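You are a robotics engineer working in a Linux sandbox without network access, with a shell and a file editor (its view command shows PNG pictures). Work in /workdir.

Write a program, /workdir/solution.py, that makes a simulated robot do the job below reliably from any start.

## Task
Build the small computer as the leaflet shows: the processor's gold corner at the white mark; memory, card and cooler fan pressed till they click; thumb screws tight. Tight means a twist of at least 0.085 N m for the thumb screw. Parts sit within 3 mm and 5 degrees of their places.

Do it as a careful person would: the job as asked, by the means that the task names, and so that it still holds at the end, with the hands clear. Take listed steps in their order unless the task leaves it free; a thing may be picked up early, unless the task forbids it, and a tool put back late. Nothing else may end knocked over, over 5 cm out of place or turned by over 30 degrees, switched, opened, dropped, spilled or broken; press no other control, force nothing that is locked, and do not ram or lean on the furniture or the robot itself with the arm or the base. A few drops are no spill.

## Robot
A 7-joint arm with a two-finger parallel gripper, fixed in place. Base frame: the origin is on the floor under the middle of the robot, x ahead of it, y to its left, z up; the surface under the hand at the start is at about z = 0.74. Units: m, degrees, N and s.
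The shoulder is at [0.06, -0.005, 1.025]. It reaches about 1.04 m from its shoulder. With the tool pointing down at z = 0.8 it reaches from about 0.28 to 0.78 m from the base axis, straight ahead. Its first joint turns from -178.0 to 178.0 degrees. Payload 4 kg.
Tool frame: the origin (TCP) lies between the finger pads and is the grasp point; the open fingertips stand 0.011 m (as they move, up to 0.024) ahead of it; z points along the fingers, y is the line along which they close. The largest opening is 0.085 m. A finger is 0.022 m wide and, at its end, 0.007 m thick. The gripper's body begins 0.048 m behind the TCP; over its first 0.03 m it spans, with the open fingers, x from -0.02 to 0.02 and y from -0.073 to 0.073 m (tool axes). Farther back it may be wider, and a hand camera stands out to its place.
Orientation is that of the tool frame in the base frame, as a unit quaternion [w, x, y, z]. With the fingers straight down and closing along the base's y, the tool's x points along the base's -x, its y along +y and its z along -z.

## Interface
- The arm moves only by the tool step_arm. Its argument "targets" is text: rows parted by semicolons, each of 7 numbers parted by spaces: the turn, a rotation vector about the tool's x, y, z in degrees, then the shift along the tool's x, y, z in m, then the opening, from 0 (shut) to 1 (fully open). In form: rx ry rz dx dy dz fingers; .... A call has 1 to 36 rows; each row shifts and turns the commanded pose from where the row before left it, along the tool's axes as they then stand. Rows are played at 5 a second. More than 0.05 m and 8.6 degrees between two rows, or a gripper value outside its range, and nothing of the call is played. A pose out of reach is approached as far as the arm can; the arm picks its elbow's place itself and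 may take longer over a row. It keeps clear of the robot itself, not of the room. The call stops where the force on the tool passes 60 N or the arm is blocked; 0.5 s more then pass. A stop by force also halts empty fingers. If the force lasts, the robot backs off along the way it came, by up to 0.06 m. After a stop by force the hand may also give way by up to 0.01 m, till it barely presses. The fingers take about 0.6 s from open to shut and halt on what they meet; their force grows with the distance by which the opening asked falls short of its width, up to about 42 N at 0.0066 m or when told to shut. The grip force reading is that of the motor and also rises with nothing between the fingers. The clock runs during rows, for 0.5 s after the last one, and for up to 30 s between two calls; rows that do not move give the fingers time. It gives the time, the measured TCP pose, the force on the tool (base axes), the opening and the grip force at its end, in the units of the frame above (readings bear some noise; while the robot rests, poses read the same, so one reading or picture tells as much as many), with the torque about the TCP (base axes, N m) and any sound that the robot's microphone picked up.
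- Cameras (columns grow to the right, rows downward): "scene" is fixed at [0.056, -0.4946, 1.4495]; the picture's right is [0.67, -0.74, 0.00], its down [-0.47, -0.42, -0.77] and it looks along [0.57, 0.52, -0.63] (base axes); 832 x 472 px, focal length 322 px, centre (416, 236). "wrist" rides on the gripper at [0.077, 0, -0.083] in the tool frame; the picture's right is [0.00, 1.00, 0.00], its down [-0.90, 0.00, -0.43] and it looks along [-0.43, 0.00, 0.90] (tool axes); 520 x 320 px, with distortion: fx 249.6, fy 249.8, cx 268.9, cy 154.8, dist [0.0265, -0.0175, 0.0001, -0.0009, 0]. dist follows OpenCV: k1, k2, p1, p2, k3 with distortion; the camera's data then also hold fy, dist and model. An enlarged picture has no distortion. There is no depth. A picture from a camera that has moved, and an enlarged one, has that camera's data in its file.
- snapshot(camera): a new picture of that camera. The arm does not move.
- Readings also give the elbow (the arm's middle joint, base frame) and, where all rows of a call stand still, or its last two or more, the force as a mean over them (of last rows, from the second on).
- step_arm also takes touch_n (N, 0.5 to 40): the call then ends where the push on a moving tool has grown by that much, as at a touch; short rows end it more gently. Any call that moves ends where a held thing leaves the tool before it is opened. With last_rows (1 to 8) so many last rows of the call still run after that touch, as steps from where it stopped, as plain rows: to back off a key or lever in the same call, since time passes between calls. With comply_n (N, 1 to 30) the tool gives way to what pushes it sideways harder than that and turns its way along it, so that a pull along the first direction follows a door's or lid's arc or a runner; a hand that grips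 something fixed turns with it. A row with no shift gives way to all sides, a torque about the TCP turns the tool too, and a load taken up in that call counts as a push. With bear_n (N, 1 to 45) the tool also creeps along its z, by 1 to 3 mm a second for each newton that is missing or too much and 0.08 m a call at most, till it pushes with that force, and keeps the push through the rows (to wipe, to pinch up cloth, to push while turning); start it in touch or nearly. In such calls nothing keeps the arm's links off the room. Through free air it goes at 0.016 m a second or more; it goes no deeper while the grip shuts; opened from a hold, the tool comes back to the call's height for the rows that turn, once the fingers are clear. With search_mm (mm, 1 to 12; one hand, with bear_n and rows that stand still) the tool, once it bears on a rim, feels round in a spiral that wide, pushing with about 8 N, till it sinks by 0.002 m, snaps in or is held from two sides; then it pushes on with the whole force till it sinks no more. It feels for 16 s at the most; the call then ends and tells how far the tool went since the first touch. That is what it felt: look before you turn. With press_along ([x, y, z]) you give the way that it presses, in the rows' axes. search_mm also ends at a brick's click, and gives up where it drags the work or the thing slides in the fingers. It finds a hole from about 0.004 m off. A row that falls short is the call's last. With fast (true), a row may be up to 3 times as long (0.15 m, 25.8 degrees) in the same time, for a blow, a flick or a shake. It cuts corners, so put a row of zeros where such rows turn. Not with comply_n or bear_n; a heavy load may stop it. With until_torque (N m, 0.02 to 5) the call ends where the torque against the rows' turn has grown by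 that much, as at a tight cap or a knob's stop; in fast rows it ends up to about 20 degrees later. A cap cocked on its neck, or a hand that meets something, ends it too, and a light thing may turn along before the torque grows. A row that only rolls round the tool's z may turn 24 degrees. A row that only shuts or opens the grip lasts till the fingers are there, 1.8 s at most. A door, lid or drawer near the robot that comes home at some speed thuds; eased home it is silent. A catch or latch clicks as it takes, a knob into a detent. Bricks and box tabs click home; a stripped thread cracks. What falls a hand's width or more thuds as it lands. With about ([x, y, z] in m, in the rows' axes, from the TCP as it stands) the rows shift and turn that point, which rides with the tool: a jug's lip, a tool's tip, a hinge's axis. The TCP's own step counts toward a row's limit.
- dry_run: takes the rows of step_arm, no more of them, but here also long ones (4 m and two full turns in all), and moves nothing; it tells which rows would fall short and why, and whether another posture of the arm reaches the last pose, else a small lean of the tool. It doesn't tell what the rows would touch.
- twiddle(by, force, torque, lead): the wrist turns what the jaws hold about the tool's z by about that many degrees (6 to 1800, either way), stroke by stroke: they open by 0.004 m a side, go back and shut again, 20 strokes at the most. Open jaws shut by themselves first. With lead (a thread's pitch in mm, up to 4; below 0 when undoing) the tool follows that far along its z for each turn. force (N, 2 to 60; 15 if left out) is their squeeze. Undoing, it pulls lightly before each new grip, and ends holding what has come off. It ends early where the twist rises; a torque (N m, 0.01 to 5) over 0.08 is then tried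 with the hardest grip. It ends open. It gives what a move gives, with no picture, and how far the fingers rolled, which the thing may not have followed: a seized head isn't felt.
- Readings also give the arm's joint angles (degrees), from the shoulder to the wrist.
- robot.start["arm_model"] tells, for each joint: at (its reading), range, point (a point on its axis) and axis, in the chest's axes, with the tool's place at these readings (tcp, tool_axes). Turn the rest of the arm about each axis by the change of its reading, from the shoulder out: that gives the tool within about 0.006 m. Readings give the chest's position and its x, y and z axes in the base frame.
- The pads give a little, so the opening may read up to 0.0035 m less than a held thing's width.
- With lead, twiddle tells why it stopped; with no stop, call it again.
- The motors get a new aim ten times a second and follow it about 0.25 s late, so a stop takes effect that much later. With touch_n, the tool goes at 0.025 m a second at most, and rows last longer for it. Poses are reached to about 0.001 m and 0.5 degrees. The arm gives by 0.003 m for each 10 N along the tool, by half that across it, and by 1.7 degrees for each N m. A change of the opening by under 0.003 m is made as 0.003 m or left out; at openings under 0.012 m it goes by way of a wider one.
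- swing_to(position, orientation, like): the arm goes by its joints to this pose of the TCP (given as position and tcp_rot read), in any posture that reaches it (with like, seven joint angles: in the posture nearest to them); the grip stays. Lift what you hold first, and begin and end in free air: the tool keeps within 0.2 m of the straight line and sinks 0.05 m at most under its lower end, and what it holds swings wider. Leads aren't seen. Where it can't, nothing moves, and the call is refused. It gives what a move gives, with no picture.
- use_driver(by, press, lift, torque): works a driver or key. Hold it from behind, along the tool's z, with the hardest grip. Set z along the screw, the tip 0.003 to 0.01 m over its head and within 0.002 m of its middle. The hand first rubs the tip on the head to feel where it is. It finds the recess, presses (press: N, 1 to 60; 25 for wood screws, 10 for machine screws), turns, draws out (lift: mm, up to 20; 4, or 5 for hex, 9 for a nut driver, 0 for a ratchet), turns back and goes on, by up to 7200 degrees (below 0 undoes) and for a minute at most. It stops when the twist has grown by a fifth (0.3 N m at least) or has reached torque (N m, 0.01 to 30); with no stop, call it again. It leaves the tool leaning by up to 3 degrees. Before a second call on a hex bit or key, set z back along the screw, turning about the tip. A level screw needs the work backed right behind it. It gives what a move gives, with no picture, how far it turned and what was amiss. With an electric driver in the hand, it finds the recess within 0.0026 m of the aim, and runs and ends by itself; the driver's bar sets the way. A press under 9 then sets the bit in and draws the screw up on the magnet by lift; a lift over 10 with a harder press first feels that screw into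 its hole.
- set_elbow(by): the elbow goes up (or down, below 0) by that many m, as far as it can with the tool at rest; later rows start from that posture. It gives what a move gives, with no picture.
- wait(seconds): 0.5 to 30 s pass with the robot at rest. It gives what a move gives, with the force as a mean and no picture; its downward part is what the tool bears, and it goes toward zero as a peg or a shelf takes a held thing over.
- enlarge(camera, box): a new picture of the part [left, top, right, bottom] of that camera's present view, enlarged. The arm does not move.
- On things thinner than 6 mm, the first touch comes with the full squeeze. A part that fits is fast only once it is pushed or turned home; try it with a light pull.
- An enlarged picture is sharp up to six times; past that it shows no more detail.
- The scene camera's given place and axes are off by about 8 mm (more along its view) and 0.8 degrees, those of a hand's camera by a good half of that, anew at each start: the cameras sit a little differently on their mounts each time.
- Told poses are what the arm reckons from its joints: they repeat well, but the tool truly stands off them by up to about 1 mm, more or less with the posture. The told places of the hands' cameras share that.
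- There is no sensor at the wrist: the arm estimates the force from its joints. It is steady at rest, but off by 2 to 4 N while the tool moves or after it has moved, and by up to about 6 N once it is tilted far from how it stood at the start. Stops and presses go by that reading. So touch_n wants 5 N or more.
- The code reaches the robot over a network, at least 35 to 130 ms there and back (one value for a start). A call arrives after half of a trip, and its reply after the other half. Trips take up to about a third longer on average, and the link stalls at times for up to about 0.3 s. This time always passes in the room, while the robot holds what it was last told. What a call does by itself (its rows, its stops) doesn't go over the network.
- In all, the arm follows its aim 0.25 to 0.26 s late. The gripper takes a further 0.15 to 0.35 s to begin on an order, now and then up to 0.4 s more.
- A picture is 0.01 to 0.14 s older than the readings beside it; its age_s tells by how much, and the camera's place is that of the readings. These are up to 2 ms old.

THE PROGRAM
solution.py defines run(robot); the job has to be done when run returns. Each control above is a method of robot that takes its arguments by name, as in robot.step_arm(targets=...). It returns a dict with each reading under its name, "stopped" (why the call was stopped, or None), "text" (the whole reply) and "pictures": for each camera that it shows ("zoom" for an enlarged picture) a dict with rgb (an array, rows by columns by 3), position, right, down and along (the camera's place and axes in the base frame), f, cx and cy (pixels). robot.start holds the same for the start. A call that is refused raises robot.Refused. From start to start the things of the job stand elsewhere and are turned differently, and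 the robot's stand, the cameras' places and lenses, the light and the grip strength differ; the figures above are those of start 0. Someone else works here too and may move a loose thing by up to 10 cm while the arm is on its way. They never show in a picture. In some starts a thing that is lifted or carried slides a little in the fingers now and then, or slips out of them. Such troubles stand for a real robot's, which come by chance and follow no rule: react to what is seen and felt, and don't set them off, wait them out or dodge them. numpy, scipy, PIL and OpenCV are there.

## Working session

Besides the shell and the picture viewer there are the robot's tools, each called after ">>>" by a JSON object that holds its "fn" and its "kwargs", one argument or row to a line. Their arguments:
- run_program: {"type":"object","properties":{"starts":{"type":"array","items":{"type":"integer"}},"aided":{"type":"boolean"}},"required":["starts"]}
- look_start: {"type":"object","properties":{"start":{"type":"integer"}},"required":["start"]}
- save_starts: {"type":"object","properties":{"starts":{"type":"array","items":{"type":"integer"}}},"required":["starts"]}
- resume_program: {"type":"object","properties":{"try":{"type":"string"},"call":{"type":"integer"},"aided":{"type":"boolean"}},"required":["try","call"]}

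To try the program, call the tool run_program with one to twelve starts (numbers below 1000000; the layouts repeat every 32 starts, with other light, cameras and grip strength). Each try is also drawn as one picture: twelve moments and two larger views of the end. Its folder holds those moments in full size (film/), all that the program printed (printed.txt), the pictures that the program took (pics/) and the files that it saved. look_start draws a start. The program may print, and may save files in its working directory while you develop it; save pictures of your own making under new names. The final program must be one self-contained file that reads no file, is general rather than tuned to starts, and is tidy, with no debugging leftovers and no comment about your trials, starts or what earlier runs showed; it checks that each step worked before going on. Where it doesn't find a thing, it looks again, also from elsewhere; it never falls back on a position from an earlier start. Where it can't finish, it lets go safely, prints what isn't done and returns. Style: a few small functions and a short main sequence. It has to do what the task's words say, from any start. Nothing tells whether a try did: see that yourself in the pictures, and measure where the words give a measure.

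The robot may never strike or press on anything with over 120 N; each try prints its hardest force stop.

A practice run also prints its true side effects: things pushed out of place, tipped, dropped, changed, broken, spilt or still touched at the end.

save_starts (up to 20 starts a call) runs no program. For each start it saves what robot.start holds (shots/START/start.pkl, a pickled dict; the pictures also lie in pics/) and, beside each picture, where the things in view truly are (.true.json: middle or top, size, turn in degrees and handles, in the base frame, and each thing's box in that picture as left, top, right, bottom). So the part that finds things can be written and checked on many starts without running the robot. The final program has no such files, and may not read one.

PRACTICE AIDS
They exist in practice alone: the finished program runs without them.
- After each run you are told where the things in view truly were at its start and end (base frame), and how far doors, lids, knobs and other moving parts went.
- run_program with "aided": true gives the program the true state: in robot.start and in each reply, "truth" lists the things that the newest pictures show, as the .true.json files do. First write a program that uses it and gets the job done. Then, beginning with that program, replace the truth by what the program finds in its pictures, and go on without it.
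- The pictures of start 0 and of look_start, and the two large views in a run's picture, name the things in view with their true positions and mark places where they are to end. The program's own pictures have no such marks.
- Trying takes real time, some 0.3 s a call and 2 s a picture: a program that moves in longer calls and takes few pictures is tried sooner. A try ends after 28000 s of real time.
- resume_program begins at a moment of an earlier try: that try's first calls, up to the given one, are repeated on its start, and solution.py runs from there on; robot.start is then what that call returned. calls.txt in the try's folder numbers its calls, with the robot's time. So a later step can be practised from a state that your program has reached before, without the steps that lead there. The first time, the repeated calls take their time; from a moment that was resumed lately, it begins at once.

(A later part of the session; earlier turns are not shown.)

```bash
cd /workdir && wc -l src/*.py && cat build.sh
```

```text
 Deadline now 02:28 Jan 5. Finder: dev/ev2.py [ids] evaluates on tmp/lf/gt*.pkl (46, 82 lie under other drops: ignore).
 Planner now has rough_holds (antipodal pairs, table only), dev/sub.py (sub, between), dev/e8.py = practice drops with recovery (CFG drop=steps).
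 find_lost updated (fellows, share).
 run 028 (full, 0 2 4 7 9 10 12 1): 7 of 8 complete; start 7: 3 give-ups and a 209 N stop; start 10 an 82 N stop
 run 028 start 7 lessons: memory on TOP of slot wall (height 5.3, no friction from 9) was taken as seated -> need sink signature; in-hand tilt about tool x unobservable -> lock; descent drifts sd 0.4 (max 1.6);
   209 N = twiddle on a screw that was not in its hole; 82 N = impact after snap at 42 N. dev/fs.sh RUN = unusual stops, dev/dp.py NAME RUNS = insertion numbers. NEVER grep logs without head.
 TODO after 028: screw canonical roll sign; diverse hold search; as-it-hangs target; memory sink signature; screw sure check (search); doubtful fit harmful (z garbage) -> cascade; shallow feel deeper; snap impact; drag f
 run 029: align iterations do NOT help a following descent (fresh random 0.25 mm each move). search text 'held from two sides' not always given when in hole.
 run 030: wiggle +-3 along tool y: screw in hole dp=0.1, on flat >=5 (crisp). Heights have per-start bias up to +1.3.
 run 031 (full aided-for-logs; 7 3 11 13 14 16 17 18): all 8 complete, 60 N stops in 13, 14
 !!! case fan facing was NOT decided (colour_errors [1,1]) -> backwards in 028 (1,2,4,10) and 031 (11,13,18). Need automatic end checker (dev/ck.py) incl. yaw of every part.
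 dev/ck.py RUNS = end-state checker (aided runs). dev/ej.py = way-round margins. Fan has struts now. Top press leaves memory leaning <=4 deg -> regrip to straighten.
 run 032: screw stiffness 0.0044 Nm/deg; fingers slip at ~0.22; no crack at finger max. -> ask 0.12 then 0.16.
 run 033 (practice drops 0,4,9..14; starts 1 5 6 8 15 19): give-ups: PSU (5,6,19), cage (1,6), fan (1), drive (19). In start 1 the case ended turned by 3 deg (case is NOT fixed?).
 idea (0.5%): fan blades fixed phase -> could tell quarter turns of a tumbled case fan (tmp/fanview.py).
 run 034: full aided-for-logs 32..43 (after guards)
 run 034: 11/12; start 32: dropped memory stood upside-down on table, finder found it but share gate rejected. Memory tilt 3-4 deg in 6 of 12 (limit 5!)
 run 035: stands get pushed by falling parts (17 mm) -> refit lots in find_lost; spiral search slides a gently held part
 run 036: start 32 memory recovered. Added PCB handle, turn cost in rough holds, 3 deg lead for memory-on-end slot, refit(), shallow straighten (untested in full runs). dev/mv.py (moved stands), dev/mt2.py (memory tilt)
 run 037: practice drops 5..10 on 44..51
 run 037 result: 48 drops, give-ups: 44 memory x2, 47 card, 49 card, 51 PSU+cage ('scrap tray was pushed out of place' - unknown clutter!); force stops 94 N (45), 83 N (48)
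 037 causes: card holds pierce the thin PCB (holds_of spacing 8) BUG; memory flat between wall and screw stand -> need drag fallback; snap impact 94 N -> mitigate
   122 src/a_base.py
   192 src/b_models.py
   208 src/c_vision.py
    95 src/d_detect.py
   198 src/e_motion.py
   205 src/f_bench.py
   297 src/g_lost.py
   212 src/h_plan.py
   369 src/i_steps.py
  1898 total
#!/bin/bash
# build.sh final | build.sh '{cfg}' [experiment.py]
cd /workdir; cat src/[a-z]_*.py > solution.py
if [ "$1" != final ]; then echo "CFG = ${1:-dict()}" >> solution.py; cat dev/wrap.py $2 >> solution.py; else sed -i '/#D$/d' solution.py; fi
python -c "import ast;ast.parse(open('solution.py').read())"
```

```bash
cd /workdir && cat src/a_base.py src/b_models.py
```

```text
"""Builds the small computer in the order of its leaflet.

Every part is described by a few coloured prisms. Parts are found, and measured
on the table, in the hand and in their places, by fitting those prisms to
pictures of the hand camera. Lengths are in mm, angles in degrees, and a pose
is a 4 x 4 matrix.
"""
from collections import namedtuple
from contextlib import suppress
from functools import lru_cache
from itertools import product

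import cv2
import numpy as np
from scipy.optimize import least_squares
from scipy.spatial.distance import cdist
from scipy.spatial.transform import Rotation

TABLE_Z, FLOOR_Z = 740.0, 748.0
SHOULDER = np.array([60.0, 0.0, 1025.0])


# ---------------------------------------------------------------- geometry

def frame(x=0.0, y=0.0, z=0.0, rx=0.0, ry=0.0, rz=0.0):
    """The pose with this shift and this rotation vector."""
    pose = np.eye(4)
    pose[:3, :3] = Rotation.from_rotvec([rx, ry, rz], degrees=True).as_matrix()
    pose[:3, 3] = x, y, z
    return pose


def offsets(pose):
    """The six numbers from which frame() makes this pose."""
    return np.r_[pose[:3, 3], Rotation.from_matrix(pose[:3, :3]).as_rotvec(degrees=True)]


inv = np.linalg.inv
norm = np.linalg.norm


def moved(pose, points):
    return np.asarray(points) @ pose[:3, :3].T + pose[:3, 3]


def wrapped(angle):
    return (angle + 180.0) % 360.0 - 180.0


def yaw_of(pose):
    return np.degrees(np.arctan2(pose[1, 0], pose[0, 0]))


def bearing(point):
    return np.degrees(np.arctan2(point[..., 1] - SHOULDER[1], point[..., 0] - SHOULDER[0]))


def raised(pose, height):
    return frame(z=height) @ pose


Solid = namedtuple("Solid", "normals limits starts ends colour")


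def prism(corners, z0, z1, colour):
    """An upright solid on a convex, counter-clockwise outline."""
    corners = np.array(corners, float)
    sides = np.roll(corners, -1, 0) - corners
    out = np.c_[sides[:, 1], -sides[:, 0]] / norm(sides, axis=1)[:, None]
    low, high = (np.c_[corners, np.full(len(corners), z)] for z in (z0, z1))
    return Solid(normals=np.r_[np.c_[out, np.zeros(len(out))], [[0, 0, 1], [0, 0, -1]]],
                 limits=np.r_[(out * corners).sum(1), z1, -z0],
                 starts=np.r_[high, low, low],
                 ends=np.r_[np.roll(high, -1, 0), np.roll(low, -1, 0), high],
                 colour=np.array(colour, float))


def box(x0, x1, y0, y1, z0, z1, colour):
    (x0, x1), (y0, y1) = sorted((x0, x1)), sorted((y0, y1))
    return prism([(x0, y0), (x1, y0), (x1, y1), (x0, y1)], z0, z1, colour)


def disc(x, y, radius, z0, z1, colour, sides=20):
    turn = np.arange(sides) * 2 * np.pi / sides
    return prism(np.c_[x + radius * np.cos(turn), y + radius * np.sin(turn)], z0, z1, colour)


def placed(solids, pose):
    """The solids, carried to the pose."""
    return [Solid(normals, solid.limits + normals @ pose[:3, 3], moved(pose, solid.starts), moved(pose, solid.ends),
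                  solid.colour) for solid in solids for normals in [solid.normals @ pose[:3, :3].T]]


def corners(solids, pose=np.eye(4)):
    return moved(pose, np.concatenate([solid.starts for solid in solids]))


def extent(solids, pose=np.eye(4)):
    """The low and the high corner of the box round the solids."""
    points = corners(solids, pose)
    return np.array([points.min(0), points.max(0)])


def middle_of(solids):
    return extent(solids).mean(0)


def footprint(solids, pose):
    return cv2.convexHull(corners(solids, pose)[:, :2].astype(np.float32))


def edge_points(solids, spacing=4.0):
    starts, ends = corners(solids), np.concatenate([solid.ends for solid in solids])
    return np.concatenate([np.linspace(a, b, 2 + int(min(norm(b - a) / spacing, 100))) for a, b in zip(starts, ends)])


def distance(points, solids):
    """Roughly how far the nearest of a set of points lies outside the solids; for several sets, for each."""
    columns = np.ascontiguousarray(np.swapaxes(points, -1, -2))
    return np.min([(solid.normals @ columns - solid.limits[:, None]).max(-2).min(-1) for solid in solids], 0, initial=np.inf)


# ---------------------------------------------------------------- the parts

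TABLE = np.array([160.0, 165.0, 155.0])
GREEN, LEAF, MINT, TEAL = (52, 82, 52), (80, 132, 88), (82, 158, 108), (120, 139, 137)
BLUE, AZURE, PURPLE, RED, PINK = (55, 76, 130), (58, 97, 165), (145, 100, 143), (182, 62, 53), (148, 86, 77)
YELLOW, GOLD, BRASS, BRONZE = (245, 205, 70), (200, 175, 100), (205, 165, 65), (105, 85, 48)
BLACK, DARK, SHADED, STEEL, GREY = (50, 48, 45), (94, 93, 92), (135, 130, 120), (160, 150, 135), (165, 166, 164)
SLATE, SILVER, CREAM, WHITE, GLARE = (140, 143, 146), (200, 197, 190), (205, 192, 168), (232, 227, 217), (400, 390, 370)
BOTH = (-1, 1)
SIDEWAYS = frame(rx=90) @ frame(ry=90)


def guides(x, y, a, b, along_a, along_b, height, colour):
    """Four angles, 3 thick, round the corners of a rectangle with half sides a and b."""
    return [solid for i in BOTH for j in BOTH for solid in (
        box(x + i * a, x + i * (a + 3), y + j * (b + 3), y + j * (b - along_b), 0, height, colour),
        box(x + i * a, x + i * (a - along_a), y + j * b, y + j * (b + 3), 0, height, colour))]


def funnel(pose, inner, outer, length, height, chamfer, colour):
    """Two walls along the pose's x, bevelled towards the gap between them."""
    shape = [(inner, 0), (outer, 0), (outer, height), (inner + chamfer, height), (inner, height - chamfer)]
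    return [solid for turn in (0, 180)
            for solid in placed([prism(shape, -length, length, colour)], pose @ frame(rz=turn) @ SIDEWAYS)]


def slot(pose, length, post_height, colour):
    return [*funnel(pose, 1, 3.65, length, 7.4, 1.2, colour),
            *funnel(pose @ frame(rz=90), length, length + 3.6, 3.65, post_height, 1.55, CREAM)]


SCREW_HOLES = ((-145, -67.5), (9, 53.5), (53, -40))
CASE_PINS = ((10, -68.5), (-145, 86.5))
CASE = [
    box(-158, 158, -99, 99, -2.7, 0, GREY), box(-158, 158, 96, 99, 0, 62, GREY), box(-158, 158, -99, -96, 0, 16, GREY),
    *(box(side * 155, side * 158, -99, 99, 0, 16, GREY) for side in BOTH),
    *(disc(x, y, 5, 0, 8, BRASS, 6) for x, y in SCREW_HOLES + CASE_PINS),
    *(disc(x, y, 2.1, 0, 8.02, BLACK, 6) for x, y in SCREW_HOLES),
    *(disc(x, y, 2, 0, 12.6, BRASS, 10) for x, y in CASE_PINS),
    disc(-68, 9.5, 6, 0, 8, BLACK), *(box(33, 73, y, y + 8, 0, 8, GREY) for y in (-6, 74)),
    *guides(53, 38, 21.6, 54.6, 11, 11, 15.5, GREY), *guides(121, 22, 28.6, 70.6, 12, 12, 10.5, GREY),
    *guides(53, -80, 30.6, 8.1, 8, 8.1, 24, BLACK)]

BOARD = [
    box(-85, 85, -85, 85, -1.6, 0, GREEN), prism([(-17.1, -13.1), (-0.8, -13.1), (-17.1, 3.3)], 0, 0.02, WHITE),
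    *(disc(x, y, radius, 0, z, colour) for x, y in ((-77, 77), (77, 44), (-77, -77), (78, -78))
      for radius, z, colour in ((5.1, 0.02, GOLD), (2.5, 0.04, DARK))),
    *(box(x0, x1, 65, 84, 0, z, colour) for x0, x1, z, colour in (
        (-49, -33, 26, STEEL), (-30, -14, 16, STEEL), (-10, 22, 13, BLUE), (26, 42, 26, STEEL), (47, 60, 22, PINK))),
    *(disc(x, y, 3.2, 0, 7.5, WHITE, 12) for x, y in (
        *((-14 + 9 * k, 55) for k in range(6)), (-44, 46), (-44, 29), (-44, 20), (62, -12), (62, -21))),
    *(box(-50.05 + 3.73 * k, -48.35 + 3.73 * k, -20, 4, 0, 20, BLACK) for k in range(7)),
    box(-9, 37, -5, 41, 0, 2.9, BLACK), box(-2.9, 30.9, 1.1, 34.9, 0, 3, BRONZE), box(8.8, 19.2, 10.8, 25.2, 0, 3.1, BLACK),
    *(disc(x, 18, 2, 0, 18.4, STEEL, 10) for x in (-20, 48)), box(72.2, 81.8, -25.6, 17.6, 0, 11, CREAM),
    *slot(frame(6, -38), 66.95, 12.9, BLUE), *slot(frame(6, -60), 66.95, 12.9, BLUE), *slot(frame(-68, 36, rz=90), 22.6, 8.9, CREAM)]

SCREW = [disc(0, 0, 6.95, 18.1, 30, RED), disc(0, 0, 4.5, 7.9, 18.1, RED), disc(0, 0, 2.05, 1, 7.9, STEEL, 10)]
PROCESSOR = [box(-18.9, 18.9, -18.8, 18.8, 0, 1.2, GREEN), box(-16.75, 16.75, -9.05, 9.05, 0, 1.8, CREAM),
             box(-14.8, 14.8, -15.3, 15.3, 0, 4.2, CREAM), prism([(-14.1, -14.45), (-3, -14.45), (-14.1, -3.3)], 0, 4.22, YELLOW),
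             box(-17, 17, -17, 17, -0.02, 1, BRONZE), box(-5.2, 5.2, -7.2, 7.2, -0.04, 1, BLACK)]
HEATSINK = [box(-27, 27, -27, 27, 0, 4, DARK), box(-40.7, 40.7, -6.9, 6.9, 0, 2.8, SILVER),
            *(box(-27, 27, 6.5 * k - 1.05, 6.5 * k + 1.05, 0, 28, SILVER) for k in range(-4, 5)),
            *(disc(side * 34, 0, 2.8, 0, 2.82, DARK) for side in BOTH),
            *(disc(side * 20, side * 20, 1.9, 20, 31.6, CREAM, 10) for side in BOTH)]
COOLER = [box(-25, 25, -25, 25, 0, 15, BLACK), disc(0, 0, 9.2, 0, 15.2, MINT)]
CARD = [box(-0.75, 0.75, -44, 44, 8, 48, LEAF), box(0, 0.77, -26, 18, 35.7, 43.8, WHITE),
        box(-0.75, 0.75, -24, 20, 0, 9, LEAF), box(-0.77, 0.77, -23.3, 19.2, 0.1, 4.2, GOLD),
        box(0, 13, 24, 44, 12, 27, STEEL), box(0, 5, -38, -16, 12, 29.8, BLACK), box(0, 2.9, 2, 16, 14, 23.8, BLACK)]
MEMORY = [box(-66.6, 66.6, -0.68, 0.68, 0, 30, GREEN), box(-62.1, 62.1, -2.5, 2.5, 9, 31, AZURE),
          box(-56, -10, -2.52, 0, 13, 27.3, WHITE), box(-64.6, 64.6, -0.7, 0.7, 0.2, 3.4, GOLD)]
POWER = [box(-27.9, 27.9, -69.9, 69.9, 0, 42, SILVER), box(-22, 22, -62.2, -30.1, 0, 42.02, YELLOW),
         box(-22, 22, -24.2, 16.1, 0, 42.02, WHITE), *(box(-20, 20, 26.1 + 6 * k, 29.1 + 6 * k, 0, 42.02, BLACK) for k in range(7))]
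CAGE = [box(-20.9, 20.9, -53.9, 53.9, 0, 3, BLACK), box(-9, 9, -87.3, -53, 0, 2, TEAL), disc(0, -78, 2.8, 0, 2.02, GREY),
        *funnel(frame(), 50.8, 54.1, 17.9, 46, 1.55, TEAL),
        *(wall for x in (-12.5, 12.5) for wall in funnel(frame(x, rz=90), 5.35, 8.55, 54.05, 46, 1.55, TEAL)),
        *(box(side * 21, side * 21.1, 12 * k - 42.1, 12 * k - 37.1, 13.8, 35.9, BLACK) for side in BOTH for k in range(7))]
DRIVE = [box(-4.63, 4.63, -49.8, 49.8, 0.3, 70, BLACK), box(0, 4.65, -48.2, 48.2, 2, 69.3, GREY),
         box(0, 4.67, -35, 35, 8, 50, WHITE), box(0, 4.67, -35, 35, 50, 63.5, PURPLE),
         box(-3.3, -1, -49.82, 0, 16, 50, GOLD)]
FAN = placed([box(-30, 30, -30, 30, -7.5, 7.5, WHITE), disc(0, 0, 28, -7.52, 7.52, SHADED),
              *(strut for side in BOTH for strut in placed([box(-28, 28, -1.5, 1.5, -7.53, 0, WHITE)], frame(rz=45 * side))),
              disc(0, 0, 12, -7.54, 7.54, WHITE), disc(0, 0, 11, 0, 7.56, SLATE)], frame(z=30, rx=90))
LEAFLET = placed([box(-210, 210, 0, 3, 0, 297, GLARE)], frame(y=-96, z=2, rx=-27))
LEAFLET_SPACE = placed([prism([(-100, 0), (97, 0), (42, 270)], -212, 212, WHITE)], SIDEWAYS)
TABLE_TOP = [box(-620, 700, -250, 500, -40, -8, TABLE)]
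SURROUNDINGS = [box(-900, -600, -600, 900, -8, 900, WHITE), box(690, 900, -250, 900, -8, 300, WHITE)]

# The fingers may close on a handle, a box, across the named axes, reaching down its sides by one of the depths.
Handle = namedtuple("Handle", "bounds across depths")
# A part lies on the table turned by one of its sides. On its stand it waits in the seats, whose slots also take it
# in other poses. Which way round it is shows best from the heading called front.
Kind = namedtuple("Kind", "solids handles sides symmetry stand seats slots front", defaults=(1, [], [frame()], [], None))
UP, OVER = [frame()], [frame(ry=180)]
ON_X, ON_Y = ([frame(ry=90 * side) for side in BOTH], [frame(rx=90 * side) for side in BOTH])
KINDS = {
    "mainboard": Kind(BOARD, [Handle((-50, -26, -20, 4, 0, 20), "xy", (16, 11))], UP, 1,
                      [box(-62, 62, -62, 62, 0, 14, DARK)], [frame(z=15.6)], UP),
    "power unit": Kind(POWER, [Handle((-28, 28, -70, 70, 0, 42), "xz", (24, 17))], UP + ON_X + ON_Y + OVER),
    "memory": Kind(MEMORY, [Handle((-62, 62, -2.5, 2.5, 9, 31), "y", (14, 11)), Handle((-62, 62, -0.68, 0.68, 0, 9), "y", (8,)),
                            Handle((-62, 62, -2.5, 2.5, 0, 31), "z", (4.5,))], ON_Y, 1,
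                   [box(-55, 55, -30, 30, 0, 13, DARK), *(box(-55, 55, y - 0.9, y + 0.9, 5, 13.02, BLACK) for y in (-16, 16))],
                   [frame(y=y, z=5) for y in (-16, 16)], UP + [frame(z=70.6, ry=3) @ side @ frame(z=-15.5) for side in ON_X], 90),
    "thumb screw": Kind(SCREW, [Handle((-7, 7, -7, 7, 18, 30), "y", (9, 12.5)), Handle((-7, 7, -7, 7, 0.5, 30), "z", (11,))],
                        [frame(z=7, ry=90), frame(z=7, ry=127.5)] + OVER, 12,
                        [box(-60, 60, -18, 18, 0, 16, DARK)], [frame(x=x, z=8) for x in (-42, 0, 42)], UP),
    "cooler fan": Kind(COOLER, [Handle((-25, 25, -25, 25, 0, 15), "yz", (11,))], UP + OVER + ON_X[:1], 4),
    "processor": Kind(PROCESSOR, [Handle((-14.8, 14.8, -15.4, 15.4, 1.2, 4.2), "y", (2.8,)),
                                  Handle((-18.8, 18.8, -18.8, 18.8, 0, 1.2), "yx", (3.8,))],
                      UP + OVER + [frame(rx=75) @ frame(rz=turn) for turn in range(0, 360, 90)], 1,
                      [box(-25, 25, -25, 25, 0, 3.2, DARK), box(-12, 12, -12, 12, 0, 14, DARK)], [frame(z=14)], UP),
    "cage": Kind(CAGE, [Handle((-21, 21, -54, 54, 0, 46), "xz", (22, 15))], UP + ON_X + ON_Y[:1] + OVER),
    "drive": Kind(DRIVE, [Handle((-4.7, 4.7, -50, 50, 0, 70), "x", (18, 13, 9, 7)), Handle((-4.7, 4.7, -50, 50, 0, 70), "z", (8.5,))],
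                  ON_X + UP + ON_Y, 1, [box(-31, 31, -40, 40, 0, 23, DARK)], [frame(x=x, z=5) for x in (-17, 17)],
                  UP + [frame(z=49.8) @ side @ frame(z=-35) for side in ON_Y], 0),
    "card": Kind(CARD, [Handle((-0.75, 0.75, -44, 44, 8, 48), "x", (15, 11)), Handle((0.75, 13, 24, 44, 12, 27), "yz", (11, 8)),
                        Handle((-0.75, 0.75, -24, 20, 0, 48), "z", (6,))], ON_X, 1,
                 [box(-14, 14, -25, 35, 0, 12, DARK), box(-0.9, 0.9, -25, 35, 5, 12.02, BLACK)],
                 [frame(y=-0.5, z=4.8, ry=2.2)], [frame(ry=-2.2), frame(ry=-2.2) @ frame(0, 29, 45.2, rx=90)], 0),
    "heatsink": Kind(HEATSINK, [Handle((-27, 27, -27, 27, 0, 28), "yxz", (16,))], UP + ON_Y[:1] + OVER, 2),
    "case fan": Kind(FAN, [Handle((-30, 30, -7.5, 7.5, 0, 60), "yxz", (20, 13))], UP + ON_Y + ON_X + OVER, front=90)}

# A part goes to its place on its host. It meets guides at the entry height above that place. Below the seated
# height it only waits for its fastening; for the snug length before that, it goes on only under a push.
Step = namedtuple("Step", "name host place entry seated fastening snug", defaults=(None, 0))
STEPS = [
    Step("mainboard", "case", frame(-67.5, 9.4, 9.6), 8, 2.6),
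    Step("thumb screw", "case", frame(*SCREW_HOLES[0], 1.6), 9, 7.2, "screw"),
    Step("thumb screw", "case", frame(*SCREW_HOLES[1], 1.6), 9, 7.2, "screw"),
    Step("processor", "mainboard", frame(14, 18, 3), 4, 2.6),
    Step("heatsink", "mainboard", frame(14, 18, 7.1), 15, 5),
    Step("cooler fan", "heatsink", frame(0, 0, 28), 6.5, 4, "click"),
    Step("card", "mainboard", frame(-68, 38, 2.2), 7, 3.6, "click"),
    Step("memory", "mainboard", frame(6, -38, 2.2), 11, 6.8, "click", 3.7),
    Step("memory", "mainboard", frame(6, -60, 2.2), 11, 6.8, "click", 3.7),
    Step("power unit", "case", frame(121, 22, 0), 13, 5),
    Step("cage", "case", frame(53, 38, 8), 10, 4),
    Step("thumb screw", "case", frame(*SCREW_HOLES[2], 2), 9, 7.2, "screw"),
    Step("case fan", "case", frame(53, -80, 0), 26, 8),
    Step("drive", "cage", frame(-12.5, 0, 3), 43, 8),
    Step("drive", "cage", frame(12.5, 0, 3), 43, 8)]


def turns_of(name):
    """The turns that leave a part as it was."""
    return [frame(rz=turn) for turn in range(0, 360, 360 // KINDS[name].symmetry)]


def lying(name, side):
    """The part over the origin, turned by the side and lifted by its shift off the plane z = 0."""
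    low, high = extent(KINDS[name].solids, side)
    return frame(*-(low + high)[:2] / 2, side[2, 3] - low[2]) @ side


# ---------------------------------------------------------------- the hand

PAD_EDGE = [(11, -37.5), (11, -3.6), (10.5, -1.8), (9.2, -0.5), (7.4, 0)]
PAD = PAD_EDGE + [(-x, z) for x, z in PAD_EDGE[::-1]]


def fingertip(width):
    """How far ahead of the TCP the fingers end at this opening."""
    return 11 + np.sqrt(57.15 ** 2 - (width / 2 - 5) ** 2) - 43.15


def pads(width):
    pad = placed([prism(PAD, 0, 1.5, BLACK), prism(PAD, 1.5, 6.6, DARK)], frame(0, -width / 2, fingertip(width), rx=90))
    return pad + placed(pad, frame(rz=180))


def pad_points(tools, widths):
    """Points on the ends of the pads, for each of the tool's poses and openings."""
    x, z, y, side = np.array([(*corner, y, side) for corner in PAD + [(0, 0)] for y in (0, 6.6) for side in BOTH]).T
    points = np.stack(np.broadcast_arrays(x, side * (y + widths[:, None] / 2), z + fingertip(widths)[:, None], 1), 1)
    return np.swapaxes(tools[:, :3] @ points, 1, 2)


def gripper(width):
    """The gripper behind its pads, in the tool's frame."""
    y, z = width / 2, fingertip(width)
    backing = [(y + 5, z - 53), (y + 32, z - 53), (y + 30, z - 45), (y + 13, z - 10), (y + 11, z - 5), (y + 5, z - 5)]
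    links = [(5, -95), (64, -95), (max(y + 32.5, 64.5), -60), (y + 32, z - 47), (y + 15, z - 38), (y + 1, z - 38)]
    finger = placed([prism(backing, -8, 8, BLACK), prism(links, -19, 19, BLACK)], SIDEWAYS)
    return [*finger, *placed(finger, frame(rz=180)), disc(0, 0, 46, -330, -78, BLACK, 12)]


def hand(width):
    return pads(width) + gripper(width)


CAMERAS = [box(40, 103, -17, 17, -118, -75, BLACK), box(0, 82, -48, 48, -178, -135, WHITE)]
```

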